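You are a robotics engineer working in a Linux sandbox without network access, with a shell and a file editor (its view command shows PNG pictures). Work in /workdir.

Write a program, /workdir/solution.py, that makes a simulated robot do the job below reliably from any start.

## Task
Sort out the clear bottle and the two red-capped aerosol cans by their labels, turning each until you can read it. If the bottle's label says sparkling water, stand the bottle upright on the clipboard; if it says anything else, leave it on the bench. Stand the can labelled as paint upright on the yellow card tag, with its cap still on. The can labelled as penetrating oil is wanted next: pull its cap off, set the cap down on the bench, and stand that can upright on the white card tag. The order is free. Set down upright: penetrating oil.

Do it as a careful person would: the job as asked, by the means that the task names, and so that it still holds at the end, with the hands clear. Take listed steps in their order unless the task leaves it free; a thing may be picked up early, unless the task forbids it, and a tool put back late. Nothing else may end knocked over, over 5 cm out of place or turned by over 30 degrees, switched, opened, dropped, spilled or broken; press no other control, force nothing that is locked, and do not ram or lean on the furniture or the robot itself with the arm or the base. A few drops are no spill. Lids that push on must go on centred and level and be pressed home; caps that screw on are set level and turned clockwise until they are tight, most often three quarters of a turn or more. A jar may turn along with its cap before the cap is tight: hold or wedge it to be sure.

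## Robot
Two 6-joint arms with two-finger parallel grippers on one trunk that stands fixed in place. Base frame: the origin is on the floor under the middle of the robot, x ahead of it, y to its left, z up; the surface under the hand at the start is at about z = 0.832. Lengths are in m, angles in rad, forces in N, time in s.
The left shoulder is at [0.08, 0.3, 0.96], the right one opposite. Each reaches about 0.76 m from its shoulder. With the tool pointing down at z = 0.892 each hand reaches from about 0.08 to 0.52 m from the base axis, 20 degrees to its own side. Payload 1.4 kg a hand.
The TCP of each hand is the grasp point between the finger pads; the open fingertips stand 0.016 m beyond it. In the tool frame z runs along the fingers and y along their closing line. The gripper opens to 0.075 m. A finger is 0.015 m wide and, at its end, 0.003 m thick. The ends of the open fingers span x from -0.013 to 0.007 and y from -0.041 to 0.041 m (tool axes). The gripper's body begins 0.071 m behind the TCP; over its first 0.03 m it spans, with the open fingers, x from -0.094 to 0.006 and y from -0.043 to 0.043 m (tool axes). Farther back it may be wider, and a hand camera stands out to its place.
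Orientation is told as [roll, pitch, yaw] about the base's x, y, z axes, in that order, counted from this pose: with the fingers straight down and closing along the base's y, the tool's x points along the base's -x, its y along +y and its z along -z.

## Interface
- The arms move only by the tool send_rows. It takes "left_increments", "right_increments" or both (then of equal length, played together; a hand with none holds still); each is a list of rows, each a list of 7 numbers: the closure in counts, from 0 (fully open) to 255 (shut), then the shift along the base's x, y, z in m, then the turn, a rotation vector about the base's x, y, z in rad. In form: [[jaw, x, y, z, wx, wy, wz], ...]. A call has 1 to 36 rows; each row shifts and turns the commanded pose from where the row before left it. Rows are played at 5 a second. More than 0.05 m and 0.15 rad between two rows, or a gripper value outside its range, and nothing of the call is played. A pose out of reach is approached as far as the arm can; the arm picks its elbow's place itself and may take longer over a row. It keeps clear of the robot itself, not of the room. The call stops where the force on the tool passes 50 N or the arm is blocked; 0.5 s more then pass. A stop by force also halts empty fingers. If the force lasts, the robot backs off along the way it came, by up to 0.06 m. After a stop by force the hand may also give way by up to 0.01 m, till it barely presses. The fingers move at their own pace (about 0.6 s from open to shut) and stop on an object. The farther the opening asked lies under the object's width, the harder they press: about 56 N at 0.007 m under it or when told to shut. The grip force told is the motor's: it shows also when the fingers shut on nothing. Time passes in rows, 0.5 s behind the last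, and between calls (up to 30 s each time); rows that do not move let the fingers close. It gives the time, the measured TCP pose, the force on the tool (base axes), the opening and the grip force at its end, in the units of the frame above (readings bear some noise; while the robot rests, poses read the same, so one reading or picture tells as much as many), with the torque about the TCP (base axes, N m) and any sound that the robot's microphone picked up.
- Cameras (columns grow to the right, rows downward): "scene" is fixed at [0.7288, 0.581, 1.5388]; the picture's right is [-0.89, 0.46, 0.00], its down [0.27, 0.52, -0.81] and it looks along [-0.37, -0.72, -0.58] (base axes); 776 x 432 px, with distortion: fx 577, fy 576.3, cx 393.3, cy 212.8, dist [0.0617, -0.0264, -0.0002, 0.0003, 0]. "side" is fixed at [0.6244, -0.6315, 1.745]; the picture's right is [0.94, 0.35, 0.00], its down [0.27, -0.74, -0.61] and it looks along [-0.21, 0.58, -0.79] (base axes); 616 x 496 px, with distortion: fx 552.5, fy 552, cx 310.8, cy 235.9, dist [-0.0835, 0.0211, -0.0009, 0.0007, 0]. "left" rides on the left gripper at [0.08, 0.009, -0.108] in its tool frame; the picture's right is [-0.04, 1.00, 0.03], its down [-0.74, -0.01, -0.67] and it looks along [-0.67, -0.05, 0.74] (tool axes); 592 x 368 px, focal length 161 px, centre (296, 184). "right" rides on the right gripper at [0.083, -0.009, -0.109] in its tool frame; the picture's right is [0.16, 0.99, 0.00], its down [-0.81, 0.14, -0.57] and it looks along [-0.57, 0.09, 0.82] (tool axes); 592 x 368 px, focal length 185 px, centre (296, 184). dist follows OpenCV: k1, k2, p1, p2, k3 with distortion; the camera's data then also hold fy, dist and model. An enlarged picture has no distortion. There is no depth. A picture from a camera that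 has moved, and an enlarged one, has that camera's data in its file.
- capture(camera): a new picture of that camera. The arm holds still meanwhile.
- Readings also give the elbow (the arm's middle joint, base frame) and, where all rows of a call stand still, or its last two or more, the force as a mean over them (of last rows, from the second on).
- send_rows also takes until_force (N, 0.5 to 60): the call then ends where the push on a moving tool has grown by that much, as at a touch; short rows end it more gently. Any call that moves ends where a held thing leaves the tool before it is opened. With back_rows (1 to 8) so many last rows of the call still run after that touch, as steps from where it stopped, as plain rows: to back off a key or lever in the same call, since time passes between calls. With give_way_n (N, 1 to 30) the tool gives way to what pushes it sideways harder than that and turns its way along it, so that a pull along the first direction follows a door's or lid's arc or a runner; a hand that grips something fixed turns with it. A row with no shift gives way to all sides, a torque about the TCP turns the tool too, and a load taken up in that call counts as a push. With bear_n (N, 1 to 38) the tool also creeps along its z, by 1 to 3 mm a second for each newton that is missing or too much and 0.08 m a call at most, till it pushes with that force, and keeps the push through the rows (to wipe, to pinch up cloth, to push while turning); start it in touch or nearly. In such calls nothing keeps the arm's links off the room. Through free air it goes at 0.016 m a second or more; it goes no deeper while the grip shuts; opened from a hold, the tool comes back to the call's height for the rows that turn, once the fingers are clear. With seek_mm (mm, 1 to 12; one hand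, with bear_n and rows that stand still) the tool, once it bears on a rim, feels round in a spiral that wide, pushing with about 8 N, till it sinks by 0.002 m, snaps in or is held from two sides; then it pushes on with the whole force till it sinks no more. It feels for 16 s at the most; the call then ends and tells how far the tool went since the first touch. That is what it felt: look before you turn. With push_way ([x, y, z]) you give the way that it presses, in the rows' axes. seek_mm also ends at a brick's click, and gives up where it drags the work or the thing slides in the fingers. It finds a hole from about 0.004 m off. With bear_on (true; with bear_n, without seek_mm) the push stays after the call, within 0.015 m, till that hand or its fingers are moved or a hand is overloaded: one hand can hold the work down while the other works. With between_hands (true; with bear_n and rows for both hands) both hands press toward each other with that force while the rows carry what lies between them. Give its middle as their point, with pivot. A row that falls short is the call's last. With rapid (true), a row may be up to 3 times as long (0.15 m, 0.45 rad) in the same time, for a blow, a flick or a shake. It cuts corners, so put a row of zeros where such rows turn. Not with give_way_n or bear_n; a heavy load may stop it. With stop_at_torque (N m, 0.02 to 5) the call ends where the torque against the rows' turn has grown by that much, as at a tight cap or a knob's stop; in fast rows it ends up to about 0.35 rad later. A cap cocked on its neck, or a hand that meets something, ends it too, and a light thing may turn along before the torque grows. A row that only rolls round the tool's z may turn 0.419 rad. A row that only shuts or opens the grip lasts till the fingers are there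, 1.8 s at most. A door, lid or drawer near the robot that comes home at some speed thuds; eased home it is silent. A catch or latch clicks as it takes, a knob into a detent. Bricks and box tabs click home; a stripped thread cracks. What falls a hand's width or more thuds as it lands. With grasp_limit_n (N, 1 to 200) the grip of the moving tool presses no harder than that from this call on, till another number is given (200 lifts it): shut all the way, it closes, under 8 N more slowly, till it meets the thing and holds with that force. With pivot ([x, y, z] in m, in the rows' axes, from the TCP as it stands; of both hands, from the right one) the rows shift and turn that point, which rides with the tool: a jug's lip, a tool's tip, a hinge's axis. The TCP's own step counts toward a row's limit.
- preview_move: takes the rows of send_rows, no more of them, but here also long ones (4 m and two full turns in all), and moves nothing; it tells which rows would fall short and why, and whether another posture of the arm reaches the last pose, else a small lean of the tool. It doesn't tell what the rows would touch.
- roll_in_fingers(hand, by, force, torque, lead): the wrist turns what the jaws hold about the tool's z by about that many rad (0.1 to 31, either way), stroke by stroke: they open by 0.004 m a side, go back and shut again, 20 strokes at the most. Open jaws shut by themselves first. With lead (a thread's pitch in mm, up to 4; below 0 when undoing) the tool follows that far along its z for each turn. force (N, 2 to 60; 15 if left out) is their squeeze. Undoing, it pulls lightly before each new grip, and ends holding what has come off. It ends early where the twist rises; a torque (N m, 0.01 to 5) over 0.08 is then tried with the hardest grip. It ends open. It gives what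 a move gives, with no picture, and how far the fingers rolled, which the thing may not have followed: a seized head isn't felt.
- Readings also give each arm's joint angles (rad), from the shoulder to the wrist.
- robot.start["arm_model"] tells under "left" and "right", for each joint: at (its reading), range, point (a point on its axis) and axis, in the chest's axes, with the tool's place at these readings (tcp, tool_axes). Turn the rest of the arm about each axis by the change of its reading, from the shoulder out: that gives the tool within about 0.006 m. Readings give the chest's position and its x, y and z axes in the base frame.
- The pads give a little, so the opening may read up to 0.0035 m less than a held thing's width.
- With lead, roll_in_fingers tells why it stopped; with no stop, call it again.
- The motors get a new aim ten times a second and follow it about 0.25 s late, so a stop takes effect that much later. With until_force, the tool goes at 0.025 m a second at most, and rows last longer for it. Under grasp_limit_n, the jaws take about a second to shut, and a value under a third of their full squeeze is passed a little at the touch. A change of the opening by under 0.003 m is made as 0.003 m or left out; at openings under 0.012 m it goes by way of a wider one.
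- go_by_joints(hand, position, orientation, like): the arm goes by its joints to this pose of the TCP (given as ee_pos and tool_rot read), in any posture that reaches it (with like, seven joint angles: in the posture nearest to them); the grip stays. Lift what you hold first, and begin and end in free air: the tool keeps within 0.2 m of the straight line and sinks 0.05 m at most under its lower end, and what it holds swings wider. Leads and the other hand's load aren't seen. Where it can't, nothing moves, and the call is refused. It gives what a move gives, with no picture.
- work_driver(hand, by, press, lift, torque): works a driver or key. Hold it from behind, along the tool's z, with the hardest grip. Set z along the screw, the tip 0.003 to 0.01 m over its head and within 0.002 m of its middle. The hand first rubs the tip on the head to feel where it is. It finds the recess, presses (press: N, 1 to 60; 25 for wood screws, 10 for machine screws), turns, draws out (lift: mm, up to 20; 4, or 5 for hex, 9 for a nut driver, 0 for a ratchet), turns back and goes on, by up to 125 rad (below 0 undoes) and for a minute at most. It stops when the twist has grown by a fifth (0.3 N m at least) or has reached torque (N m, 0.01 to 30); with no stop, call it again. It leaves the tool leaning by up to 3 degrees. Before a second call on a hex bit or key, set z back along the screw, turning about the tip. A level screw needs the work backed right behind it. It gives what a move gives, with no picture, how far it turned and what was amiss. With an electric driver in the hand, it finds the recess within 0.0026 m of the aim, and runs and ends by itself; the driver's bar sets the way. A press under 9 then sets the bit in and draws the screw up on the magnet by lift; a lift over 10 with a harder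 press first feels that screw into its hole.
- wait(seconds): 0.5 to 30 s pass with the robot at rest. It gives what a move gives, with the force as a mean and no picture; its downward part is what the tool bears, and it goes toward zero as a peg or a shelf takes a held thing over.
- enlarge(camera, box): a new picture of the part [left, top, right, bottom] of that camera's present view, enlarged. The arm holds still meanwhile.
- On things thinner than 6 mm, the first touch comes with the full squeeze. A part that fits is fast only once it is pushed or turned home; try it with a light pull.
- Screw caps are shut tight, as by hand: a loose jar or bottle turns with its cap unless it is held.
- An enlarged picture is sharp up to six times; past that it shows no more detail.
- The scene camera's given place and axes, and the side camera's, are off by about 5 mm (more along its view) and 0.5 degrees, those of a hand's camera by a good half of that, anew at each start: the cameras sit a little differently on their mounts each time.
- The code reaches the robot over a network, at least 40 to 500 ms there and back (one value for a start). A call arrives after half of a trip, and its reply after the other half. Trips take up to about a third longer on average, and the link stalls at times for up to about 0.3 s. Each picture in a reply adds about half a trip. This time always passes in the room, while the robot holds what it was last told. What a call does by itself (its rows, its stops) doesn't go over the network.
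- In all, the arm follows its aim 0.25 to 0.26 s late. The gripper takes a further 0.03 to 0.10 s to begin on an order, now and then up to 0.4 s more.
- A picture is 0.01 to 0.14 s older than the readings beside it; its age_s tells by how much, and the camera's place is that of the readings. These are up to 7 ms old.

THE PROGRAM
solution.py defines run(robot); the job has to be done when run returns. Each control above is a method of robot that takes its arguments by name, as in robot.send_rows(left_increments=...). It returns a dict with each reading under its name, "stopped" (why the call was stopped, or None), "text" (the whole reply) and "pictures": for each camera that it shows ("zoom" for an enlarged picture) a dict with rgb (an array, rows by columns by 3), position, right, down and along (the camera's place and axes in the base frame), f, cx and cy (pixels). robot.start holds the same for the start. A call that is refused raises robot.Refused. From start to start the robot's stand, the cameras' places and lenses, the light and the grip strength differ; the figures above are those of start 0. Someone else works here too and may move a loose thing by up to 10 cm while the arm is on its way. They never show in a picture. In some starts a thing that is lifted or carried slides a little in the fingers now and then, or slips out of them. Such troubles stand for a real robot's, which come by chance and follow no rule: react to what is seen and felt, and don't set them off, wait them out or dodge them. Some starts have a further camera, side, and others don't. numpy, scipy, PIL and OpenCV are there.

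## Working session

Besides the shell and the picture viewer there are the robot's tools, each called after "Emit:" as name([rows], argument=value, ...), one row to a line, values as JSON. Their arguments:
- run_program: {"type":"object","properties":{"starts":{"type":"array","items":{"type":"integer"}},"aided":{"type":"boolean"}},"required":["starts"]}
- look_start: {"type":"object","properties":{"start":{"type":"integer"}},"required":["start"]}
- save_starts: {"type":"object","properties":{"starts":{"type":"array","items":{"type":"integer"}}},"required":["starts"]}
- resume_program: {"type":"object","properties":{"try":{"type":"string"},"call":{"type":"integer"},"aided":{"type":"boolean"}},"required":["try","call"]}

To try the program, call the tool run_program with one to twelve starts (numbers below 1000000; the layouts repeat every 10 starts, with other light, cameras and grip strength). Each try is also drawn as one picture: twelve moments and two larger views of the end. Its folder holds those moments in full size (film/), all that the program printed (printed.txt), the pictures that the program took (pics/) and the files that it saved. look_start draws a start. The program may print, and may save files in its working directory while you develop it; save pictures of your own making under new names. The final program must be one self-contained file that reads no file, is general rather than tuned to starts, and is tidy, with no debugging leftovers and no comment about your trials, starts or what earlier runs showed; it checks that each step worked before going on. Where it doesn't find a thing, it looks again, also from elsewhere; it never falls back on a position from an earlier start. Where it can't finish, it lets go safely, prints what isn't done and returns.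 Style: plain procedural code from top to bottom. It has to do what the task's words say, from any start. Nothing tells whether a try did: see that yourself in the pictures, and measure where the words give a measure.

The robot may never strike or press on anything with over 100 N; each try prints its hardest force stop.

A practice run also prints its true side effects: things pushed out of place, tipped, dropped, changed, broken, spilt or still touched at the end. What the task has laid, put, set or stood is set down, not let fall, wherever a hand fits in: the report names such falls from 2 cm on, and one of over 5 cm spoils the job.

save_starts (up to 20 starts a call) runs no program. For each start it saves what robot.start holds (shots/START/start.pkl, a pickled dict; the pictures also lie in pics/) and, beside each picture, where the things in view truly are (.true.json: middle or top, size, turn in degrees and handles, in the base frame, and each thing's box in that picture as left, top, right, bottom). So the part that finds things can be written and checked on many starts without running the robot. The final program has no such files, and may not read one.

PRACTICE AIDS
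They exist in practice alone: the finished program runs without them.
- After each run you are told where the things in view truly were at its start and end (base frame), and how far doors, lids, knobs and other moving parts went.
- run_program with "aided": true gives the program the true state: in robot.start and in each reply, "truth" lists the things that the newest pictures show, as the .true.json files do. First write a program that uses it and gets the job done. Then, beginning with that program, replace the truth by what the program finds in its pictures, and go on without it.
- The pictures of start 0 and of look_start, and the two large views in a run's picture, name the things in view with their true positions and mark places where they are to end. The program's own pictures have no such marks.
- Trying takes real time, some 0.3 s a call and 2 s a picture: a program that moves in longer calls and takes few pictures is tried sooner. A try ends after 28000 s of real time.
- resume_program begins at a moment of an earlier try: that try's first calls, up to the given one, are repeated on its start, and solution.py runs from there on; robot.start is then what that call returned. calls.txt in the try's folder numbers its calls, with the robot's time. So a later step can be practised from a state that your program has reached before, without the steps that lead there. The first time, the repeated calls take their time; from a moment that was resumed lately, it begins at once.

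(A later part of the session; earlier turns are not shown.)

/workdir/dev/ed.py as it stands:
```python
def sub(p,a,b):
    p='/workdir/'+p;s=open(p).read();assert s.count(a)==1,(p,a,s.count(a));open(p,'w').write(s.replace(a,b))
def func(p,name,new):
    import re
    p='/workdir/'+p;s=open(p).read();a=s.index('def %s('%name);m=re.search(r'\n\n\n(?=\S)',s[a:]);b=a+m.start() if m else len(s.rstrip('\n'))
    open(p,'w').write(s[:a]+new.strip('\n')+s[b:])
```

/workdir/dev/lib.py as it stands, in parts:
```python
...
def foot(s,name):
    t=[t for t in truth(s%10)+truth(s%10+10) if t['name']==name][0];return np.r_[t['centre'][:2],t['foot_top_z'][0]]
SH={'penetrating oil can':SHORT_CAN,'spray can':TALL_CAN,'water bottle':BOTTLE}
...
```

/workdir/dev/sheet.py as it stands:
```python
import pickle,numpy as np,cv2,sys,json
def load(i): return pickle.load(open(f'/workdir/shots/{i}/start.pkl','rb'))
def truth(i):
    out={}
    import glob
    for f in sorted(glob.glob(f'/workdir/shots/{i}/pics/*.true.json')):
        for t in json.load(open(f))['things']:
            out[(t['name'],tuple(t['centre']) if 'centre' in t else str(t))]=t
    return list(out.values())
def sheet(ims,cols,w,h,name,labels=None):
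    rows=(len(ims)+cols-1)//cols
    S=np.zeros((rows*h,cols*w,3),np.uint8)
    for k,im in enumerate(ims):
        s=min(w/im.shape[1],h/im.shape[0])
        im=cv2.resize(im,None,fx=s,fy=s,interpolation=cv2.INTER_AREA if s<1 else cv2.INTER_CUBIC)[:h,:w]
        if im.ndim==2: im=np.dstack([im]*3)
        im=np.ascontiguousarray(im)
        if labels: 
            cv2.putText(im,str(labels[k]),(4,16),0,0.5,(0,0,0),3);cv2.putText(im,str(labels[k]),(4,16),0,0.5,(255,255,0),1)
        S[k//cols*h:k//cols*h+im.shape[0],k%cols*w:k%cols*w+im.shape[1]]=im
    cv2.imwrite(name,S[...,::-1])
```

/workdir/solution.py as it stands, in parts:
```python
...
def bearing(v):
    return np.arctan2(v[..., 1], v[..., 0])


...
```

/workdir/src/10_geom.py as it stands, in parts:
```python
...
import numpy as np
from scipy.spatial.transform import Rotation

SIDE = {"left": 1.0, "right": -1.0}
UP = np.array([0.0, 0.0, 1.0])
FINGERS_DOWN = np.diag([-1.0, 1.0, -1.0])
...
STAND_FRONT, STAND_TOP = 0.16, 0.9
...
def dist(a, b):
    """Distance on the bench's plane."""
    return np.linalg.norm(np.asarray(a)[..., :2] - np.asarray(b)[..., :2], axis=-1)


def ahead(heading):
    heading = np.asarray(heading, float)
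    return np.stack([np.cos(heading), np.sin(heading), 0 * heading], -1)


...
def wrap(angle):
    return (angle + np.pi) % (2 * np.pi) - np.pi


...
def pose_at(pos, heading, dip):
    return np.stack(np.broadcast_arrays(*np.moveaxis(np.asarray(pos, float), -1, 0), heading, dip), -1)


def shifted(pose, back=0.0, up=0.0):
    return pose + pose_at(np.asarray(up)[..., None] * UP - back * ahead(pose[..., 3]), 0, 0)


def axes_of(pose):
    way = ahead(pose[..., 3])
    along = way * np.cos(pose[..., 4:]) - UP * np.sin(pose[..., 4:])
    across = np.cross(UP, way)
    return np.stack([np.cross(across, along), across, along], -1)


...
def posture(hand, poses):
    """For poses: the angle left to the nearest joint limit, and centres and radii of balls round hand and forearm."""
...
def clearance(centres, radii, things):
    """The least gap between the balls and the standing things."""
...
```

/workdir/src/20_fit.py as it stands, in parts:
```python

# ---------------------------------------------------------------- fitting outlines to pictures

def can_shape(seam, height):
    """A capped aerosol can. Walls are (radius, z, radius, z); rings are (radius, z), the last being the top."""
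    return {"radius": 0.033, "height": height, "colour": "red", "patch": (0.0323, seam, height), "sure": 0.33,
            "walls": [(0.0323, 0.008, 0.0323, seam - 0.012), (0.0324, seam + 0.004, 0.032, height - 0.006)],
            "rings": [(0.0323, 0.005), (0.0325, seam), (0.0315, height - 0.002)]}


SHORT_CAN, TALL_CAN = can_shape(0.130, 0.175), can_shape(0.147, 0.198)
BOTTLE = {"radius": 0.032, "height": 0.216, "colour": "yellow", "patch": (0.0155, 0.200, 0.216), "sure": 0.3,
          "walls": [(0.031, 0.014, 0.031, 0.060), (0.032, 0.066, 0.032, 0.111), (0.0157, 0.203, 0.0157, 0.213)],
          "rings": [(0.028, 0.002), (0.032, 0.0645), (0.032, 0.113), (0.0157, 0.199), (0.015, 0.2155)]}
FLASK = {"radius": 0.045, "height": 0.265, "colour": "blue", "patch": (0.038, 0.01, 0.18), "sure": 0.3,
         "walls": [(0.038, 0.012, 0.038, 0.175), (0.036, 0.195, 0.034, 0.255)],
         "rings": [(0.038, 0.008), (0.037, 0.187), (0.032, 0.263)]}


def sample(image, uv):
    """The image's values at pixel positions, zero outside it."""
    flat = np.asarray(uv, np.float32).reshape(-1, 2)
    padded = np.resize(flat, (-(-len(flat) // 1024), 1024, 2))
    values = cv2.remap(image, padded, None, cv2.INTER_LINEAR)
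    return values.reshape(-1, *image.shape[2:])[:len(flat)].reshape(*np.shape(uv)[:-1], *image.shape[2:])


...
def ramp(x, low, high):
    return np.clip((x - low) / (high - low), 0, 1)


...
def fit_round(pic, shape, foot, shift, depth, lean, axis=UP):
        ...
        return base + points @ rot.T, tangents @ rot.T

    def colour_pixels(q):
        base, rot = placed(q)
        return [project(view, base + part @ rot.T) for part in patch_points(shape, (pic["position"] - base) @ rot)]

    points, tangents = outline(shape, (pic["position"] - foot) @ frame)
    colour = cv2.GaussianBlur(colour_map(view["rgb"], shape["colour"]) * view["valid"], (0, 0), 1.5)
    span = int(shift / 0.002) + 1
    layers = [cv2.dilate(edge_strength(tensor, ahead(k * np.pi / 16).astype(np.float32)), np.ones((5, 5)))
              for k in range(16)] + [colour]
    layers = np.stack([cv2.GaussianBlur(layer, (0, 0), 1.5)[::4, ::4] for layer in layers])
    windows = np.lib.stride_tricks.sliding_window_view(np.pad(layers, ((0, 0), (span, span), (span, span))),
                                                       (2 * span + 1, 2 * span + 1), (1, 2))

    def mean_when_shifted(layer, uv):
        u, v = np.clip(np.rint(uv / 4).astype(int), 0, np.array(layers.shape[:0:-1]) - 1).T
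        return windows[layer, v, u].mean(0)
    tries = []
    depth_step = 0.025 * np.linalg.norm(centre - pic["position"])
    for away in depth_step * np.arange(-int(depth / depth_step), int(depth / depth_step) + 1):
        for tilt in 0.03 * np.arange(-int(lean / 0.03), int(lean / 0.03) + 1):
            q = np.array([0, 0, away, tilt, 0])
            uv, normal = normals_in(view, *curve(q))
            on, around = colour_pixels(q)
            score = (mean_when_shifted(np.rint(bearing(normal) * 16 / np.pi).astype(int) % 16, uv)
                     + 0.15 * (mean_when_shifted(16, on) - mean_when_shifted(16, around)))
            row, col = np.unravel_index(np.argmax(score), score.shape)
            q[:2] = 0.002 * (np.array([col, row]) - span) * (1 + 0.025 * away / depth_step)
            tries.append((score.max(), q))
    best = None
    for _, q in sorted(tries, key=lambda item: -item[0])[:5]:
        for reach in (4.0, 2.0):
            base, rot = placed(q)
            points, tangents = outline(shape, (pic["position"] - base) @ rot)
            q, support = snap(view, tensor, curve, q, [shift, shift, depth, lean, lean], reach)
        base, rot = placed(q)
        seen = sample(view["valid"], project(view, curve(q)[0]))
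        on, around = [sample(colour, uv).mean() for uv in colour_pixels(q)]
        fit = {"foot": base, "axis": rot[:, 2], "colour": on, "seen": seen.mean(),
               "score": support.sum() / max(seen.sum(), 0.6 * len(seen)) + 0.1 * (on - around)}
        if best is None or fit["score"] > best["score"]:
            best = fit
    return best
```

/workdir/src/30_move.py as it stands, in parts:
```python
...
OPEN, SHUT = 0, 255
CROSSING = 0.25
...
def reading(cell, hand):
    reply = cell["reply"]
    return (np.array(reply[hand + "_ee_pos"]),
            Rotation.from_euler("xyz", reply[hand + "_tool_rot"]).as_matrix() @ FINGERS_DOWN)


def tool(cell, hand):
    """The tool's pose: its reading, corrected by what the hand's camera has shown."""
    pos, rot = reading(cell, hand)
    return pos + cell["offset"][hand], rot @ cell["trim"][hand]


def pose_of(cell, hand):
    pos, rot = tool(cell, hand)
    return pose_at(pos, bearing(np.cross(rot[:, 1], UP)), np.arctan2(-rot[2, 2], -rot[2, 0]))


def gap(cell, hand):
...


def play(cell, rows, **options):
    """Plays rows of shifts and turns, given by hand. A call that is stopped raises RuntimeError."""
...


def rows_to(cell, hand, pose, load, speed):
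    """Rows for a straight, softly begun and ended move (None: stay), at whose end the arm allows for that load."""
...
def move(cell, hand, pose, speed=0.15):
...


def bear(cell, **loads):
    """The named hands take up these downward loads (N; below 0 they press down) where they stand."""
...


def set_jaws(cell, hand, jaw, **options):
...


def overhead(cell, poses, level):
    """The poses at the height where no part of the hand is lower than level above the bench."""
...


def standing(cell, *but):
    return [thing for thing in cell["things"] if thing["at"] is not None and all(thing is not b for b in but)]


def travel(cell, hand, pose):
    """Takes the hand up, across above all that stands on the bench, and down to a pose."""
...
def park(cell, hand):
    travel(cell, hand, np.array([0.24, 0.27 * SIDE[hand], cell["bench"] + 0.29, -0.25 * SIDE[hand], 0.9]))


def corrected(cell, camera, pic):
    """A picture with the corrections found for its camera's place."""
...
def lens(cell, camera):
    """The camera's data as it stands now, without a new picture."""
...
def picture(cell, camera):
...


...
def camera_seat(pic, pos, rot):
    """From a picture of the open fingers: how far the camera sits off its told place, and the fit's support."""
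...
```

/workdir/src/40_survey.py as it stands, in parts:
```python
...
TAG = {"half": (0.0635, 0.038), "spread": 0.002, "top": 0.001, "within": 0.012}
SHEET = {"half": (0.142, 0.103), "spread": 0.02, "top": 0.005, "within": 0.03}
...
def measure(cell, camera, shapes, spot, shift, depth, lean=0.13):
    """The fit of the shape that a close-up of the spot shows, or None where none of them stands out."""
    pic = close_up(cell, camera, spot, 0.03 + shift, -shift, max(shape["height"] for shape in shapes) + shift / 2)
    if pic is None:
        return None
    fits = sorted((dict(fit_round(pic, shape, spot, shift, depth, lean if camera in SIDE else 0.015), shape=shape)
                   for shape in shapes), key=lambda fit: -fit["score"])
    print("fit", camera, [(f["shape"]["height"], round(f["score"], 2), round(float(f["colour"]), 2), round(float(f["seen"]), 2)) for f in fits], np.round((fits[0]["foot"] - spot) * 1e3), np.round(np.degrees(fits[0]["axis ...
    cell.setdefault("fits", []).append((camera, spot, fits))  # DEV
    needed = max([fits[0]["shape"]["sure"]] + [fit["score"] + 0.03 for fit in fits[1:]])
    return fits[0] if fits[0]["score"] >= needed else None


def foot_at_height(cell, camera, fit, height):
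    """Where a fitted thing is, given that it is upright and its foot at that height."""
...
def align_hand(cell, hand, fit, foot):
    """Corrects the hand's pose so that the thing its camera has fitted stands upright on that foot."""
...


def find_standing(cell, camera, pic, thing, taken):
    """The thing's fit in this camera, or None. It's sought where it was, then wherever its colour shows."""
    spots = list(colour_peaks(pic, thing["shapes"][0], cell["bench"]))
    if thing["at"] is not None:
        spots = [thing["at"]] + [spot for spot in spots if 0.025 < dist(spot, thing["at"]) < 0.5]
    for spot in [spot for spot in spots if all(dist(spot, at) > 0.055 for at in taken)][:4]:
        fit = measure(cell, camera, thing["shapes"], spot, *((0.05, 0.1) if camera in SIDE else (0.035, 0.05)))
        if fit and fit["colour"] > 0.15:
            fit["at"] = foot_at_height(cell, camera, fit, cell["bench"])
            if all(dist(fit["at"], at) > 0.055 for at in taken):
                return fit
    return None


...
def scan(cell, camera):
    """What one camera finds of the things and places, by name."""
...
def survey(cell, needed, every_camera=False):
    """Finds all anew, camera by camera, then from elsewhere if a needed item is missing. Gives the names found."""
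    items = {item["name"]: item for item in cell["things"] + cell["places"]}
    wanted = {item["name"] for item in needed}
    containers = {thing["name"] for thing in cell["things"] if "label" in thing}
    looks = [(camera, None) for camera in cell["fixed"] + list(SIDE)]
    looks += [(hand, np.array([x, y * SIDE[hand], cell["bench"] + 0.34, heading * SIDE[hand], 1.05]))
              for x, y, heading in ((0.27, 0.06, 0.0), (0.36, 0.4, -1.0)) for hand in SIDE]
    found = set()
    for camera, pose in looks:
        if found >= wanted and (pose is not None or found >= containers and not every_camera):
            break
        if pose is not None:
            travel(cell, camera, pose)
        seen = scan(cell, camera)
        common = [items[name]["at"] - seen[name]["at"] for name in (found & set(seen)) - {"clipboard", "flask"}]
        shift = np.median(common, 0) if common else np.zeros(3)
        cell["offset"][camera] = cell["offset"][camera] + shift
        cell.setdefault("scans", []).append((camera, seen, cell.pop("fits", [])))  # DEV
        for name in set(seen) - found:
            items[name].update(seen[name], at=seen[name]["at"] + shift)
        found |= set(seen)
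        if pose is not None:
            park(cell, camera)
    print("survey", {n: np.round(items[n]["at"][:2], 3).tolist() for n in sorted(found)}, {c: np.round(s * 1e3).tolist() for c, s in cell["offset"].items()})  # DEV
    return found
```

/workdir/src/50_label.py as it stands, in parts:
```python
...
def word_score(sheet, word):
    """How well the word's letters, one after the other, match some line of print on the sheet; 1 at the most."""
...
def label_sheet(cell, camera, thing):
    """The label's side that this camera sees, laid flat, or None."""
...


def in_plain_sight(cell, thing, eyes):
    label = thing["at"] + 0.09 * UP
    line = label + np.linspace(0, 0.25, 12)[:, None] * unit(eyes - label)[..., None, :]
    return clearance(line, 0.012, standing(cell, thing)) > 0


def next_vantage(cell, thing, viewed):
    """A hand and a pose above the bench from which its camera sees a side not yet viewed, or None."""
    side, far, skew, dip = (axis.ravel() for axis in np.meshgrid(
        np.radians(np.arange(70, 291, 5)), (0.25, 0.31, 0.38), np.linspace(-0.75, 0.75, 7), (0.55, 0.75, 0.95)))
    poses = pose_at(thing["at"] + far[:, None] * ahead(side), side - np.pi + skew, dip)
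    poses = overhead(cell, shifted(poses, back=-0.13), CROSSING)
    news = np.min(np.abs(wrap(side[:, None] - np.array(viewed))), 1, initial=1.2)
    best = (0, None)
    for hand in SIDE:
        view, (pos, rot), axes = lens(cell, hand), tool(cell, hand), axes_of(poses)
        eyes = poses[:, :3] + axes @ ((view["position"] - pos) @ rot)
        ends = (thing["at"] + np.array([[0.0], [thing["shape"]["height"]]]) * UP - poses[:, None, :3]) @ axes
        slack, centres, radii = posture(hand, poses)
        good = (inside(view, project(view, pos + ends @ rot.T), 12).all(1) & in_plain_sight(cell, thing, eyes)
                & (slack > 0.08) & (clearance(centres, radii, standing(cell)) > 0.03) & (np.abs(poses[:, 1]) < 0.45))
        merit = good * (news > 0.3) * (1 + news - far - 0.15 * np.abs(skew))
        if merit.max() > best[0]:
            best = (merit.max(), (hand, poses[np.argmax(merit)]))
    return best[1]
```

View /workdir/view/a.png

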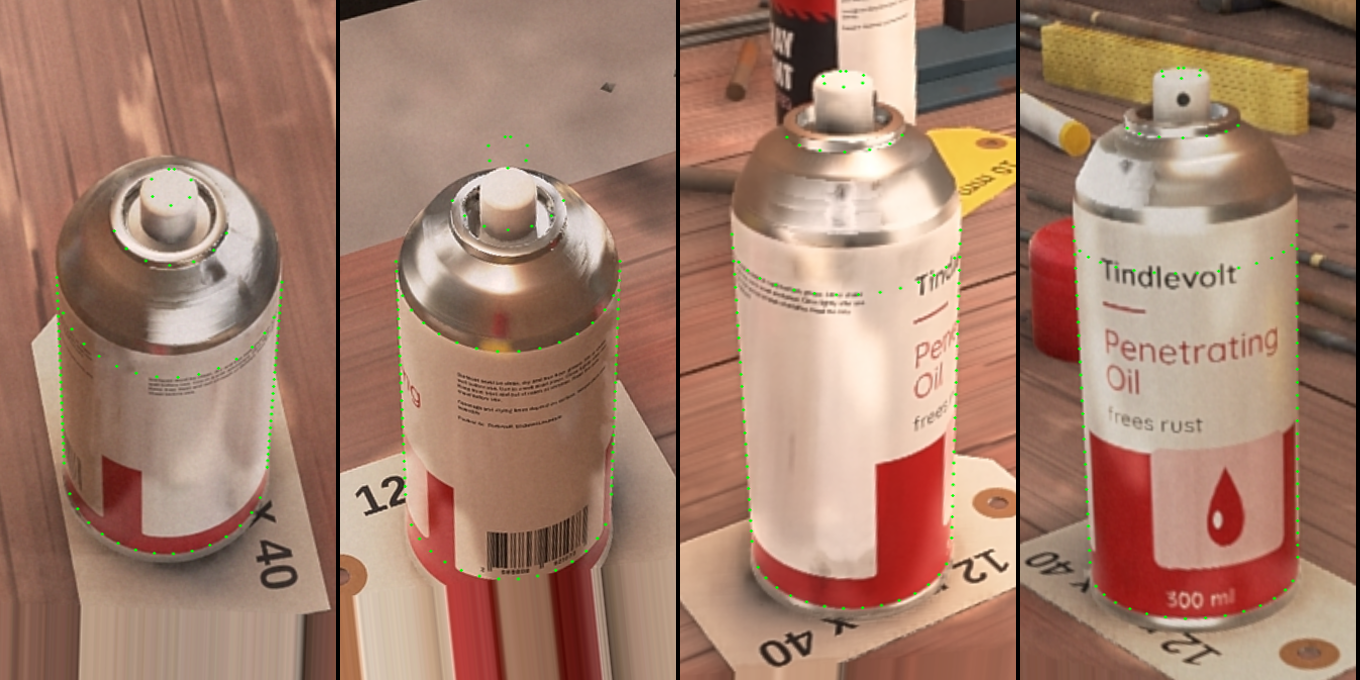

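```bash
cd /workdir/dev; python3 - <<'E'
from ed import *
p='src/20_fit.py'
s=open('/workdir/'+p).read()
a=s.index('def can_shape');b=s.index('def sample(')
s=s[:a]+'''def can_shape(seam, height):
    """An aerosol can whose cap reaches from seam to height; under "bare" is the same can without its cap."""
    body, base = (0.0323, 0.008, 0.0323, seam - 0.012), (0.0323, 0.005)
    bare = {"radius": 0.033, "height": seam + 0.032, "colour": "red", "patch": (0.0323, seam, height), "sure": 0.42,
            "walls": [body], "rings": [base, (0.0323, seam - 0.003), (0.0165, seam + 0.019), (0.0075, seam + 0.032)],
            "capped": False, "grip": 0.8 * seam, "squeeze": 50}
    return dict(bare, capped=True, bare=bare, height=height, cap=height - seam,
                walls=[body, (0.0324, seam + 0.004, 0.032, height - 0.006)],
                rings=[base, (0.0325, seam), (0.0315, height - 0.002)])


SHORT_CAN, TALL_CAN = can_shape(0.130, 0.175), can_shape(0.147, 0.198)
BOTTLE = {"radius": 0.032, "height": 0.216, "colour": "yellow", "patch": (0.0155, 0.200, 0.216), "sure": 0.38,
          "walls": [(0.031, 0.014, 0.031, 0.060), (0.032, 0.066, 0.032, 0.111), (0.0157, 0.203, 0.0157, 0.213)],
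          "rings": [(0.028, 0.002), (0.032, 0.0645), (0.032, 0.113), (0.0157, 0.199), (0.015, 0.2155)],
          "capped": True, "grip": 0.11, "squeeze": 20}
FLASK = {"radius": 0.045, "height": 0.265, "colour": "blue", "patch": (0.038, 0.01, 0.18), "sure": 0.3,
         "walls": [(0.038, 0.012, 0.038, 0.175), (0.036, 0.195, 0.034, 0.255)],
         "rings": [(0.038, 0.008), (0.037, 0.187), (0.032, 0.263)], "capped": True}


'''+s[b:]
s=s.replace('''fitting outlines to pictures
''','''fitting outlines to pictures
# A shape has walls (radius, z, radius, z), rings (radius, z; the last is its top), a coloured patch (radius, z, z),
# the score from which a fit is sure, and the height (m) and force (N) at which it is gripped.
''')
open('/workdir/'+p,'w').write(s)
sub('src/40_survey.py','if fit and fit["colour"] > 0.15:','if fit and (fit["colour"] > 0.15) == fit["shape"]["capped"]:')
sub('src/40_survey.py','[fit["score"] + 0.03 for','[fit["score"] + 0.015 for')
E
cat > ../src/60_plan.py <<'E'


# ---------------------------------------------------------------- choosing grips and routes

DIP, CAP_DIP, STANDOFF, LIFT = 0.27, 0.8, 0.085, 0.025
TOO_RISKY = 500
HEADINGS = np.radians(np.arange(-100, 101, 10))
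GRID = np.stack(np.meshgrid(np.arange(0.26, 0.77, 0.02), np.arange(-0.54, 0.55, 0.02), 0.0, indexing="ij"), -1)


def other_hand(hand):
    return "left" if hand == "right" else "right"


def obstacles(cell, thing):
    """All that stands on the bench but the thing, and both ends of the clipboard, one of which has the clip."""
    ends = [place["at"] + end * ahead(place["turn"]) + side * ahead(place["turn"] + np.pi / 2)
            for place in cell["places"] if place["name"] == "clipboard" and place["at"] is not None
            for end in (-0.14, 0.14) for side in (-0.03, 0.03)]
    return standing(cell, thing) + [{"at": at, "shape": {"radius": 0.03, "height": 0.02}} for at in ends]


def hazard(cell, hand, poses, thing, hanging=None, other_pose=None):
    """The risk of poses, 0 where joints and room are ample. The thing hangs that far below the tool, if it's held."""
    slack, centres, radii = posture(hand, poses)
    room = np.min(np.maximum(centres[..., 0] - STAND_FRONT, centres[..., 2] - STAND_TOP) - radii, -1)
    room = np.minimum(room, clearance(centres, radii, obstacles(cell, thing)))
    if hanging:
        bottom = poses[..., None, :3] - (hanging - 0.02) * UP
        room = np.minimum(room, clearance(bottom, thing["shape"]["radius"], obstacles(cell, thing)))
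    other_pose = pose_of(cell, other_hand(hand)) if other_pose is None else other_pose
    for centre, radius in zip(*posture(other_hand(hand), other_pose)[1:]):
        room = np.minimum(room, np.min(np.linalg.norm(centres - centre, axis=-1) - radii, -1) - radius)
    return (30 * ramp(room, 0.05, 0) ** 3 + 4 * ramp(slack, 0.35, 0.05) ** 2
            + ramp(np.abs(centres[..., 1]).max(-1), 0.4, 0.55) + TOO_RISKY * ((room < 0.003) | (slack < 0.06)))


def stance_risk(cell, hand, poses, thing, other_pose=None):
    """The risk of coming down behind the thing and going in to these poses, or of leaving them."""
    behind = shifted(poses, back=STANDOFF)
    way = np.stack([poses, shifted(poses, back=STANDOFF / 2), behind, overhead(cell, behind, CROSSING)])
    return hazard(cell, hand, way, thing, other_pose=other_pose).sum(0)


def grip_poses(cell, thing, spot):
    return pose_at(spot * [1, 1, 0] + (cell["bench"] + thing["shape"]["grip"]) * UP, HEADINGS, DIP)


def tolls_for(cell, hand, thing):
    """The risk of carrying the thing low through each pose of the grid; it grows outside the known bench."""
    known = cell["homes"] + [item["at"] for item in cell["things"] + cell["places"] if item["at"] is not None]
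    hull = cv2.convexHull(np.float32(known)[:, :2].copy())
    outside = -np.apply_along_axis(lambda spot: cv2.pointPolygonTest(hull, spot[:2], True), -1, GRID)
    poses = shifted(grip_poses(cell, thing, GRID), up=LIFT)
    return hazard(cell, hand, poses, thing, thing["shape"]["grip"]) + 4 * ramp(outside, 0, 0.08) ** 2


def route(cell, hand, thing, tolls, start, goal):
    """The least risky low route of the thing in this hand: its cost, and the tool's poses from grip to release."""
    ends = [grip_poses(cell, thing, spot) for spot in (start, goal)]
    first, last = [np.unravel_index(np.argmin(dist(GRID, spot)), GRID.shape[:2]) for spot in (start, goal)]
    steps = np.linalg.norm((np.indices((3, 3, 3)).T - 1) * [0.3, 0.3, 0.35], axis=-1).T
    costs = np.full(tolls.shape, 10.0 * TOO_RISKY)
    costs[last] = stance_risk(cell, hand, ends[1], thing)
    for _ in range(80):
        costs = np.minimum(costs, ndimage.grey_erosion(costs, structure=-steps) + tolls)
    totals = costs[first] + stance_risk(cell, hand, ends[0], thing)
    nodes, walled = [np.r_[first, np.argmin(totals)]], np.pad(costs, 1, constant_values=np.inf)
    while totals.min() < TOO_RISKY and tuple(nodes[-1][:2]) != last:
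        around = walled[tuple(slice(k, k + 3) for k in nodes[-1])] + steps
        around[1, 1, 1] = np.inf
        nodes.append(nodes[-1] + np.unravel_index(np.argmin(around), around.shape) - 1)
    between = grip_poses(cell, thing, GRID)[tuple(np.transpose(nodes))][1:-1]
    return totals.min(), np.vstack([ends[0][nodes[0][2]], between, ends[1][nodes[-1][2]]])


def straightened(cell, hand, thing, path):
    """The ends of few straight legs, none longer than 0.22 m, that are hardly riskier than the path."""
    def worst(poses):
        return hazard(cell, hand, shifted(poses, up=LIFT), thing, thing["shape"]["grip"]).max()

    corners, end = [0], len(path) - 1
    while corners[-1] < end:
        parts = {k: path[corners[-1]:k + 1] for k in range(corners[-1] + 2, end + 1)}
        corners.append(max((k for k, part in parts.items() if dist(part[0], part[-1]) < 0.22
                            and worst(np.linspace(part[0], part[-1], 15)) < 1.1 * worst(part) + 0.3),
                           default=corners[-1] + 1))
    return path[corners]


def free_spots(cell, thing):
    """Spots known to be flat and free, since a container has stood there or they are paper."""
    spots = cell["stands"] + [place["at"] for place in cell["places"] if place["at"] is not None]
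    return [spot for spot in spots if all(dist(spot, other["at"]) > 0.09 for other in standing(cell, thing))]


def plan_carry(cell, thing, goal):
    """Cost, hand and path for taking the thing to the goal, or to a spot from which a new grip gets it there."""
    tolls = {hand: tolls_for(cell, hand, thing) for hand in SIDE}

    def best(start, end):
        routes = {hand: route(cell, hand, thing, tolls[hand], start, end) for hand in SIDE}
        hand = min(SIDE, key=lambda hand: routes[hand][0])
        return {"cost": routes[hand][0], "path": routes[hand][1], "hand": hand, "thing": thing}

    plans = [best(thing["at"], goal)]
    if plans[0]["cost"] > 60:
        for spot in free_spots(cell, thing):
            if min(dist(spot, thing["at"]), dist(spot, goal)) > 0.05:
                leg = best(thing["at"], spot)
                plans.append(dict(leg, cost=leg["cost"] + best(spot, goal)["cost"] + 40))
    return min(plans, key=lambda plan: plan["cost"])


def plan_uncap(cell, can, spot):
    """Cost and poses for holding the can at that spot in one hand and its cap in the other."""
    plans = []
    for holder in SIDE:
        for heading in -SIDE[holder] * np.radians(np.arange(50, 131, 5)):
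            hold = pose_at(spot + 0.097 * UP, heading, 0.22)
            pulls = pose_at(spot + (can["shape"]["height"] - 0.02) * UP,
                            wrap(heading + np.radians(np.arange(140, 221, 5))), CAP_DIP)
            costs = (stance_risk(cell, holder, hold, can)
                     + stance_risk(cell, other_hand(holder), pulls, can, other_pose=hold))
            plans.append({"cost": costs.min(), "holder": holder, "hold": hold, "pull": pulls[np.argmin(costs)]})
    return min(plans, key=lambda plan: plan["cost"])
E
sed -i 's/^from scipy.spatial.transform import Rotation/from scipy import ndimage\nfrom scipy.spatial.transform import Rotation/' ../src/10_geom.py
cat > t9.py <<'E'
from lib import *
import time
def fake(i):
    T=truth(i)+truth(i+10);b=foot(i,'spray can')[2]
    th=[dict(name=n,at=np.r_[foot(i,n)[:2],b],shape=SH[n]) for n in('water bottle','spray can','penetrating oil can')]
    th+=[dict(name='flask',at=np.r_[t['centre'][:2],b],shape=FLASK) for t in T if t['name']=='vacuum flask'][:1]
    tags=sorted(t['centre'] for t in T if t['name']=='bundle tag');c=[t for t in T if t['name']=='clipboard'][0]
    pl=[dict(name='clipboard',at=np.r_[c['centre'][:2],b],turn=np.radians(c['yaw'])+(np.pi/2 if c['size'][1]>c['size'][0] else 0)),dict(name='y',at=np.r_[tags[-1][:2],b]),dict(name='w',at=np.r_[tags[0][:2],b])]
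    reply={}
    for h in SIDE:
        p=np.array([0.24,0.27*SIDE[h],b+.29,-.25*SIDE[h],.9]);reply[h+'_ee_pos']=p[:3];reply[h+'_tool_rot']=Rotation.from_matrix(axes_of(p)@FINGERS_DOWN.T).as_euler('xyz')
    return dict(things=th,places=pl,bench=b,reply=reply,offset={h:np.zeros(3) for h in SIDE},trim={h:np.eye(3) for h in SIDE},homes=[np.array([.396,s*.3,b]) for s in(1,-1)],stands=[t['at'] for t in th[:3]])
def show(P): return ' '.join('(%d,%d|%d)'%(p[0]*100,p[1]*100,round(np.degrees(p[3]))) for p in P)
if __name__=='__main__':
  for i in range(10):
    cell=fake(i);jobs=list(zip(cell['things'],cell['places']));print('L',i)
    for _ in range(6):
        todo=[j for j in jobs if dist(j[0]['at'],j[1]['at'])>.01]
        if not todo: break
        t0=time.time();plans=[plan_carry(cell,t,p['at']) for t,p in (todo[:-1] or todo)];p=min(plans,key=lambda p:p['cost'])
        print('  ',[round(q['cost']) for q in plans],p['thing']['name'][:5],p['hand'],show(straightened(cell,p['hand'],p['thing'],p['path'])),'%.0fs'%(time.time()-t0))
        p['thing']['at']=np.r_[p['path'][-1][:2],cell['bench']]
    u=plan_uncap(cell,jobs[2][0],jobs[2][0]['at']);print('   uncap',round(u['cost']),u['holder'],show([u['hold'],u['pull']]))
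E
python3 t9.py
```

```text
L 0
   [57, 22] spray left (52,6|10) (62,-5|-40) (61,-11|-50) 4s
   [31] water right (52,17|40) (38,4|40) (34,-5|30) (34,-13|60) (48,-23|50) (48,-34|10) 2s
   [2] penet left (45,-9|-70) (40,3|-70) 2s
   uncap 20 right (40,3|95) (40,3|-85)
L 1
   [6, 4] spray left (49,8|-30) (60,-7|-60) 3s
   [6] water right (42,-7|50) (46,-27|-20) (47,-32|-40) 2s
   [4] penet right (48,26|50) (38,8|50) (37,6|50) 2s
   uncap 17 right (37,6|95) (37,6|-85)
L 2
   [5, 4] spray left (54,19|10) (65,1|-40) 4s
   [5] water right (47,-2|30) (56,-11|40) (52,-25|40) 2s
   [4] penet left (50,33|-10) (41,13|-50) 2s
   uncap 24 right (41,13|100) (41,13|-70)
L 3
   [7, 3] spray left (57,10|0) (67,-3|-40) 3s
   [7] water right (48,-8|40) (58,-17|40) (55,-30|40) 2s
   [3] penet left (51,24|-20) (44,8|-10) 2s
   uncap 21 right (44,8|95) (44,8|-80)
L 4
   [88, 4] spray left (52,16|-20) (66,0|-40) 4s
   [85] water left (52,32|20) (52,16|20) 2s
   [42] water right (52,16|40) (40,4|40) (38,-5|40) (52,-17|50) (54,-24|40) 2s
   [3] penet left (50,-5|-60) (42,11|-60) 2s
   uncap 21 right (42,11|100) (42,11|-75)
L 5
   [4, 3] spray left (49,14|-10) (60,0|-40) 3s
   [4] water left (44,-4|-60) (48,-25|-60) 2s
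   [4] penet left (46,29|-30) (36,12|-60) 2s
   uncap 19 right (36,12|105) (36,12|-75)
L 6
   [55, 4] spray left (51,17|20) (65,1|-40) 4s
   [53] water left (48,29|20) (51,17|20) 2s
   [11] water right (51,17|20) (36,2|20) (38,-9|20) (52,-21|-20) (54,-24|-30) 2s
   [3] penet right (48,-3|40) (41,12|40) 2s
   uncap 23 right (41,12|100) (41,12|-70)
L 7
   [8, 4] spray left (50,6|-40) (60,-5|-60) (60,-8|-60) 3s
   [8] water right (45,-8|30) (50,-23|40) (47,-32|30) 2s
   [4] penet right (51,24|50) (40,8|50) (38,6|50) 2s
   uncap 18 right (38,6|95) (38,6|-85)
L 8
   [11, 3] spray left (50,1|10) (67,7|10) 4s
   [7] water left (53,20|-20) (54,0|-20) (56,-20|-40) 2s
   [4] penet left (50,36|20) (43,18|-50) 2s
   uncap 28 right (43,18|95) (43,18|-65)
L 9
   [4, 4] water right (47,-4|0) (55,-24|-30) 4s
   [3] spray right (53,16|30) (65,0|30) 2s
   [4] penet right (47,28|50) (41,10|50) 2s
   uncap 19 right (41,10|100) (41,10|-80)
```

```bash
cd /workdir/dev; python3 - <<'E'
from ed import *
sub('src/20_fit.py','''    span = int(shift / 0.002) + 1
''','''    span, tint = int(shift / 0.002) + 1, 0.1 if shape["capped"] else -0.1
''')
sub('src/20_fit.py','+ 0.15 * (mean_when','+ 1.5 * tint * (mean_when')
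sub('src/20_fit.py','+ 0.1 * (on - around)}','+ tint * (on - around)}')
sub('src/50_label.py','clearance(line, 0.012,','clearance(line, 0.024,')
sub('src/50_label.py','initial=1.2','initial=1.5')
E
cat >> ../src/60_plan.py <<'E'


def plan_cap_spot(cell, cap, plan):
    """Cost and pose for setting the pulled cap down on bare bench, where a container has stood."""
    hand, start = other_hand(plan["holder"]), shifted(plan["pull"], back=0.03, up=CAP_RISE)
    options = [(TOO_RISKY, None)]
    for spot in free_spots(cell, cap):
        if all(place["at"] is None or dist(spot, place["at"]) > place["half"][0] + 0.04 for place in cell["places"]):
            ends = pose_at(spot + cap["shape"]["grip"] * UP, HEADINGS, CAP_DIP)
            way = np.linspace(start, shifted(ends, up=start[2] - ends[:, 2]), 8)[1:]
            costs = (hazard(cell, hand, way, cap, 0.02, plan["hold"]).sum(0) + 20 * dist(spot, start)
                     + stance_risk(cell, hand, ends, cap, plan["hold"]) + np.abs(HEADINGS - start[3]))
            options.append((costs.min(), ends[np.argmin(costs)]))
    return min(options, key=lambda option: option[0])


def plan_turn(cell, thing):
    """Cost, hand and path for turning the thing where it stands, by a third of a turn if there's room."""
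    plans, poses = [], grip_poses(cell, thing, thing["at"])
    for hand in SIDE:
        ends, between = stance_risk(cell, hand, poses, thing), hazard(cell, hand, poses, thing)
        plans += [{"cost": ends[a] + ends[b] + between[a:b].sum() + 4 * abs(b - a - 12), "path": poses[a:b + 1],
                   "hand": hand, "thing": thing} for b in range(len(poses)) for a in range(b - 2)]
    return min(plans, key=lambda plan: plan["cost"])
E
sed -i 's/^DIP, CAP_DIP, STANDOFF, LIFT = 0.27, 0.8, 0.085, 0.025/DIP, CAP_DIP = 0.27, 0.8\nSTANDOFF, LIFT, CAP_RISE = 0.085, 0.025, 0.06/' ../src/60_plan.py
cat > ../src/70_handle.py <<'E'


# ---------------------------------------------------------------- handling things

def require(condition, otherwise):
    if not condition:
        raise RuntimeError(otherwise)


def settle(cell, hand, pose, speed):
    """Moves to the pose, and again while the joints' friction leaves the tool well off it."""
    for _ in range(3):
        move(cell, hand, pose, speed)
        if np.linalg.norm(pose_of(cell, hand)[:3] - pose[:3]) < 0.006:
            break


def check_unmoved(cell):
    seen = scan(cell, cell["fixed"][0])
    for item in cell["things"] + cell["places"]:
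        if item["name"] in seen and item["at"] is not None:
            require(dist(seen[item["name"]]["at"], item["at"]) < 0.01 + item["within"], item["name"] + " has moved")


def grasp(cell, hand, thing, pose, squeeze):
    """Comes down behind the thing, goes in round it under the hand's camera, and shuts the fingers on it."""
    cell["offset"][hand], cell["trim"][hand] = np.zeros(3), np.eye(3)
    behind = shifted(pose, back=STANDOFF, up=0.01)
    travel(cell, hand, overhead(cell, behind, CROSSING))
    check_unmoved(cell)
    cell["nearby"][hand] = thing
    move(cell, hand, behind, 0.12)
    check_unmoved(cell)
    fit = measure(cell, hand, [thing["shape"]], thing["at"], 0.04, 0.04)
    require(fit, thing["name"] + " isn't before the hand")
    align_hand(cell, hand, fit, thing["at"])
    for back in (0.055, 0.032):
        move(cell, hand, shifted(pose, back=back), 0.05)
        fit = measure(cell, hand, [thing["shape"]], thing["at"], 0.012, 0.008, 0.03)
        require(fit, thing["name"] + " isn't before the hand")
        cell["offset"][hand] = cell["offset"][hand] + thing["at"] - foot_at_height(cell, hand, fit, thing["at"][2])
    move(cell, hand, shifted(pose, back=-0.002), 0.05)
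    require(dist(pose_of(cell, hand), pose) < 0.01, "the hand didn't get round " + thing["name"])
    set_jaws(cell, hand, SHUT, grasp_limit_n=squeeze)
    require(gap(cell, hand) > 0.045, "the fingers missed " + thing["name"])
    cell["floor"][hand] = pose_of(cell, hand)[2]


def lift(cell, hand):
    """Takes the weight over bit by bit, so that the soft arm neither tilts nor drags the thing, and raises it."""
    start = pose_of(cell, hand)
    for load in np.arange(2.4, 9, 0.8):
        bear(cell, **{hand: load})
        if pose_of(cell, hand)[2] > start[2] + 0.004:
            break
    settle(cell, hand, shifted(start, up=LIFT), 0.06)
    require(pose_of(cell, hand)[2] > start[2] + LIFT / 2, "the thing didn't come up")


def set_down(cell, hand):
    """Lowers what the hand holds until it sinks no more and the bench bears its weight."""
    pose = pose_of(cell, hand)
    if pose[2] > cell["floor"][hand] + 0.012:
        settle(cell, hand, shifted(pose, up=cell["floor"][hand] + 0.006 - pose[2]), 0.06)
    bear(cell, **{hand: 0})
    for load in np.arange(-0.7, -5, -0.7):
        height = pose_of(cell, hand)[2]
        bear(cell, **{hand: load})
        if pose_of(cell, hand)[2] > height - 0.0012:
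            break
    bear(cell, **{hand: load + 0.5})


def let_go(cell, hand):
    """Sets down what the hand holds, opens it, backs away from the thing and parks."""
    thing = cell["nearby"][hand]
    if cell["floor"][hand] is not None:
        thing["at"] = np.r_[pose_of(cell, hand)[:2], cell["bench"]]
        if gap(cell, hand) > 0.03:
            set_down(cell, hand)
    if cell["jaw"][hand] != OPEN:
        set_jaws(cell, hand, OPEN)
    cell["floor"][hand] = cell["nearby"][hand] = None
    if thing is not None:
        pose = pose_of(cell, hand)
        clear = shifted(pose, back=max(STANDOFF - dist(pose, thing["at"]), 0), up=0.01)
        play(cell, {hand: rows_to(cell, hand, clear, 0, 0.06)})
    park(cell, hand)


def carry(cell, plan):
    hand, thing = plan["hand"], plan["thing"]
    require(plan["cost"] < TOO_RISKY, "there is no safe way for " + thing["name"])
    legs = straightened(cell, hand, thing, plan["path"])
    print("carry", thing["name"], hand, round(plan["cost"]), np.round(legs[:, [0, 1, 3]] * [1000, 1000, 57.3]).tolist())  # DEV
    grasp(cell, hand, thing, legs[0], thing["shape"]["squeeze"])
    legs[:, 2] = cell["floor"][hand] + LIFT
    lift(cell, hand)
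    for pose in legs[1:]:
        move(cell, hand, pose, 0.1)
    settle(cell, hand, shifted(legs[-1], up=0.008 - LIFT), 0.05)
    let_go(cell, hand)


def pull_apart(cell, holder, puller):
    """One hand pulls up ever harder while the other holds down as hard, until the cap comes away."""
    start = pose_of(cell, puller)
    apart = start[2] - pose_of(cell, holder)[2]
    for force in np.arange(1.5, 26, 1.5):
        bear(cell, **{puller: force, holder: -force})
        if pose_of(cell, puller)[2] - pose_of(cell, holder)[2] > apart + 0.008:
            play(cell, {puller: rows_to(cell, puller, shifted(start, up=CAP_RISE), force, 0.08)})
            cell["load"][puller] = 0
            bear(cell, **{holder: 0})
            return
    bear(cell, left=0, right=0)
    raise RuntimeError("the cap doesn't come off")


def uncap(cell, can, plan):
    holder, puller, shape = plan["holder"], other_hand(plan["holder"]), can["shape"]
    cap = {"name": "the cap", "at": None, "shapes": [],
           "shape": {"radius": shape["radius"], "height": shape["cap"], "grip": shape["cap"] - 0.02}}
    cost, spot = plan_cap_spot(cell, cap, plan)
    print("uncap", holder, round(plan["cost"]), np.degrees([plan["hold"][3], plan["pull"][3]]), round(cost), spot)  # DEV
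    require(max(plan["cost"], cost) < TOO_RISKY, "there is no room to pull the cap off and set it down")
    grasp(cell, holder, can, plan["hold"], shape["squeeze"])
    grasp(cell, puller, can, plan["pull"], 30)
    can["shapes"] = [shape["bare"], shape]
    pull_apart(cell, holder, puller)
    cell["things"].append(cap)
    cell["nearby"][puller] = cap
    move(cell, puller, shifted(plan["pull"], back=0.03, up=CAP_RISE), 0.08)
    cell["floor"][puller] += spot[2] - plan["pull"][2]
    move(cell, puller, shifted(spot, up=plan["pull"][2] + CAP_RISE - spot[2]))
    move(cell, puller, shifted(spot, up=0.03), 0.12)
    let_go(cell, puller)
    let_go(cell, holder)
E
cat > ../src/80_job.py <<'E'


# ---------------------------------------------------------------- the job

BOTTLE_LABELS = {"sparkling water": ("sparkling", "water")}
CAN_LABELS = {"paint": ("paint",), "penetrating oil": ("penetra", "oil")}
DESTINATIONS = {"sparkling water": "clipboard", "paint": "yellow tag", "penetrating oil": "white tag"}


def new_cell(robot):
    """All that the program knows about the robot and the bench."""
    start = robot.start
    things = [{"name": "one can", "shapes": [TALL_CAN, SHORT_CAN], "labels": CAN_LABELS},
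              {"name": "the other can", "shapes": [SHORT_CAN, TALL_CAN], "labels": CAN_LABELS},
              {"name": "the bottle", "shapes": [BOTTLE], "labels": BOTTLE_LABELS},
              {"name": "flask", "shapes": [FLASK], "within": 0.05}]
    places = [dict(TAG, name="white tag", colour="white"), dict(TAG, name="yellow tag", colour="yellow"),
              dict(SHEET, name="clipboard", colour="white")]
    return {"robot": robot, "reply": start, "fixed": [name for name in ("scene", "side") if name in start["pictures"]],
            "bench": start["right_ee_pos"][2] - 0.053, "homes": [start[hand + "_ee_pos"] for hand in SIDE],
            "things": [{"at": None, "label": None, "within": 0.015, **thing} for thing in things],
            "places": [dict(place, at=None) for place in places], "stands": [],
            "offset": dict.fromkeys(start["pictures"], np.zeros(3)), "trim": dict.fromkeys(SIDE, np.eye(3)),
            "seat": dict.fromkeys(SIDE, np.zeros(3)), "jaw": dict.fromkeys(SIDE, OPEN), "load": dict.fromkeys(SIDE, 0),
            "nearby": dict.fromkeys(SIDE), "floor": dict.fromkeys(SIDE)}


def containers(cell):
    return [thing for thing in cell["things"] if "labels" in thing]


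def find_all(cell):
    for hand in SIDE:
        park(cell, hand)
        shift, support = camera_seat(picture(cell, hand), *tool(cell, hand))
        print("seat", shift, support)  # DEV
        if support > 0.25:
            cell["seat"][hand] = cell["seat"][hand] + shift
    needed = containers(cell) + cell["places"]
    found = survey(cell, needed, every_camera=True)
    common_error = np.median(list(cell["offset"].values()), 0) * [1, 1, 0]
    cell["offset"] = {camera: offset - common_error for camera, offset in cell["offset"].items()}
    for item in cell["things"] + cell["places"]:
        item["at"] = item["at"] - common_error if item["name"] in found else None
    for item in needed:
        require(item["name"] in found, item["name"] + " isn't to be seen")
    cell["stands"] = [thing["at"] for thing in containers(cell)]


def read_from(cell, camera, thing):
    """Tells whether this camera can read the thing's label, and notes what that says."""
    sheet = label_sheet(cell, camera, thing)
    for label, words in thing["labels"].items():
        print("words", thing["name"], camera, words, sheet is not None and [round(float(word_score(sheet, word)), 2) for word in words])  # DEV
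        if sheet is not None and all(word_score(sheet, word) > 0.77 for word in words):
            thing["label"] = label
    return thing["label"] is not None


def read_all_round(cell, thing):
    """Tries every camera where it is, then takes a hand's camera round the thing."""
    if any(read_from(cell, camera, thing) for camera in cell["fixed"] + list(SIDE)):
        return
    viewed = [np.pi]
    while thing["label"] is None and len(viewed) < 7 and (vantage := next_vantage(cell, thing, viewed)):
        hand, pose = vantage
        travel(cell, hand, pose)
        viewed.append(bearing(lens(cell, hand)["position"] - thing["at"]))
        print("vantage", np.degrees(viewed[-1]))  # DEV
        read_from(cell, hand, thing)
        park(cell, hand)


def read_labels(cell):
    """Reads each label, turning its container while no side in view tells what it holds."""
    for thing in containers(cell):
        for turns in range(3):
            if thing["label"] is None and turns:
                require(thing["name"] in survey(cell, [thing]), thing["name"] + " isn't to be seen")
                carry(cell, plan_turn(cell, thing))
            if thing["label"] is None:
                read_all_round(cell, thing)
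    cans = [thing for thing in containers(cell) if thing["labels"] is CAN_LABELS]
    unread = set(CAN_LABELS) - {can["label"] for can in cans}
    for can in cans:
        if can["label"] is None and len(unread) == 1:
            can["label"] = unread.pop()
            print("Only one can's label could be read; the other can is taken for", can["label"])
    require(not unread, "the cans' labels couldn't be told apart")


def misplaced(cell):
    """The containers that don't stand where their labels send them, each with that place."""
    return [(thing, place) for thing in containers(cell) for place in cell["places"]
            if DESTINATIONS.get(thing["label"]) == place["name"] and dist(thing["at"], place["at"]) > place["within"]]


def stand_in_places(cell):
    """Carries containers until a fresh look shows each upright in its place; the oil can goes last if it may."""
    for _ in range(9):
        found = survey(cell, containers(cell) + [place for _, place in misplaced(cell)])
        plans = [plan_carry(cell, thing, place["at"]) for thing, place in misplaced(cell) if thing["name"] in found]
        if not plans:
            for thing in containers(cell):
                require(thing["name"] in found, thing["name"] + " isn't seen standing")
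            return
        carry(cell, min(plans, key=lambda plan: plan["cost"] + 200 * (plan["thing"]["label"] == "penetrating oil")))
    raise RuntimeError("the containers don't stay in their places")


def open_oil_can(cell):
    """Pulls the oil can's cap off, after moving the can if both hands haven't room where it stands."""
    can = next(thing for thing in containers(cell) if thing["label"] == "penetrating oil")
    for _ in range(4):
        require(can["name"] in survey(cell, [can]), "the oil can isn't seen standing")
        if not can["shape"]["capped"]:
            return
        plan = plan_uncap(cell, can, can["at"])
        if plan["cost"] < TOO_RISKY:
            uncap(cell, can, plan)
        else:
            spot = min(free_spots(cell, can), key=lambda spot: plan_uncap(cell, can, spot)["cost"])
            carry(cell, plan_carry(cell, can, spot))
    raise RuntimeError("the cap is still on")


def attempt(cell, step):
    """Tells whether the step succeeded in a few tries; after a failed one both hands let go safely."""
    troubles = (RuntimeError, cell["robot"].Refused)
    for _ in range(6):
        try:
            step(cell)
            return True
        except troubles as trouble:
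            print("Trouble:", trouble)
        for hand in 2 * sorted(SIDE, key=lambda hand: -pose_of(cell, hand)[2]):
            try:
                let_go(cell, hand)
            except troubles as trouble:
                print("Trouble in letting go:", trouble)
    return False


def run(robot):
    cell = new_cell(robot)
    if not attempt(cell, find_all):
        print("Not done: the containers and their places weren't all found, so nothing is sorted.")
        return
    if not attempt(cell, read_labels):
        print("Not done: the labels couldn't be read, so nothing is sorted.")
        return
    attempt(cell, stand_in_places)
    if not attempt(cell, open_oil_can):
        print("Not done: the oil can's cap isn't off.")
    if not attempt(cell, stand_in_places):
        print("Not done: not every container is seen standing in its place.")
E
python3 - <<'E'
from ed import *
sub('src/40_survey.py','''    containers = {thing["name"] for thing in cell["things"] if "label" in thing}
''','''    tall = {thing["name"] for thing in containers(cell)}
''')
sub('src/40_survey.py','found >= containers and','found >= tall and')
sub('src/80_job.py','''def containers(cell):
    return [thing for thing in cell["things"] if "labels" in thing]


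''','')
sub('src/30_move.py','''def standing(cell''','''def containers(cell):
    return [thing for thing in cell["things"] if "labels" in thing]


def standing(cell''')
sub('src/30_move.py','''    travel(cell, hand, np.array([0.24, 0.27 * SIDE[hand], cell["bench"] + 0.29, -0.25 * SIDE[hand], 0.9]))
''','''    pose = np.array([0.24, 0.27 * SIDE[hand], cell["bench"] + 0.29, -0.25 * SIDE[hand], 0.9])
    if np.linalg.norm(reading(cell, hand)[0] - pose[:3]) > 0.04:
        travel(cell, hand, pose)
''')
E
cat > trace.py <<'E'


import pickle, types, time
_run = run
def run(robot):
    LOG=[];out=open('trace.txt','w');say=print
    def note(*a):
        s=' '.join(str(x) for x in a);out.write(s+'\n');out.flush()
        if s[:4] in('Trou','Not ','Only'): say(s[:110])
    globals()['print']=note
    np.set_printoptions(precision=4,suppress=True,linewidth=200)
    import sys
    n=[0,0];last={}
    def wrapped(name):
        def f(**k):
            r=getattr(robot,name)(**k);n[0]+=1
            st=[];fr=sys._getframe(1);cell=None
            while fr and fr.f_code.co_name!='run':
                if fr.f_code.co_name[0]!='<': st.append(fr.f_code.co_name)
                cell=fr.f_locals.get('cell',cell);fr=fr.f_back
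            e=dict(n=n[0],name=name,args=k,stack=st,reply={a:b for a,b in r.items() if a not in('pictures',)})
            if cell: e['cell']=pickle.loads(pickle.dumps({a:b for a,b in cell.items() if a in('offset','trim','seat','things','places','bench','load','floor')}))
            if r.get('pictures'):
                n[1]+=1;e['pic']=n[1]
                for c,p in r['pictures'].items():
                    e['cam']={a:b for a,b in (corrected(cell,k['camera'],p) if cell else p).items() if a!='rgb'}
                note('  #%d'%n[0],name,k['camera'],'<'.join(st[1:5]))
            elif name=='send_rows':
              for h in SIDE:
                if h+'_increments' not in k: continue
                rows=np.array(k[h+'_increments']);p=pose_of(cell,h)
                note('  #%d'%n[0],'t%.0f'%r['clock'],h[0],'d%d,%d,%d'%tuple(np.rint(rows[:,1:4].sum(0)*1e3)),'p%.0f,%.0f,%.1f'%tuple((p[:3]-cell['bench']*UP)*1e3),'r%.0f,%.1f,%.1f'%(*np.degrees(p[3:]),np.degrees(tool(cell,h)[1][2,1])),'L%.1f'%cell['load'][h],'F%.0f,%.0f,%.0f'%tuple(r[h+'_contact_force']),'g%.1f'%(r[h+'_finger_gap']*1e3),'<'.join([s for s in st if s not in('play','move')][:2]),r['stopped'] or '',r.get('heard') or '','SHORT' if 'short' in r['text'] or 'reach' in r['text'] else '')
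            LOG.append(e);return r
        return f
    start=robot.start
    if globals().get('NO_SIDE',lambda s:False)(start): start=dict(start,pictures={c:p for c,p in start['pictures'].items() if c!='side'});note('NO SIDE')
    proxy=types.SimpleNamespace(start=start,Refused=robot.Refused,**{k:wrapped(k) for k in('send_rows','capture','enlarge','wait','preview_move','go_by_joints')})
    try: _run(proxy)
    finally:
        note('cpu',time.process_time());pickle.dump(LOG,open('log.pkl','wb'))
E
cat > mk.sh <<'E'
#!/bin/bash
cd /workdir
if [ "$1" = final ]; then cat src/*.py | grep -v '# DEV$' > solution.py; else cat src/*.py $@ dev/trace.py > solution.py; fi
python3 -m py_compile solution.py && wc -l solution.py
E
chmod +x mk.sh; ./mk.sh
```

```text
1242 solution.py
```

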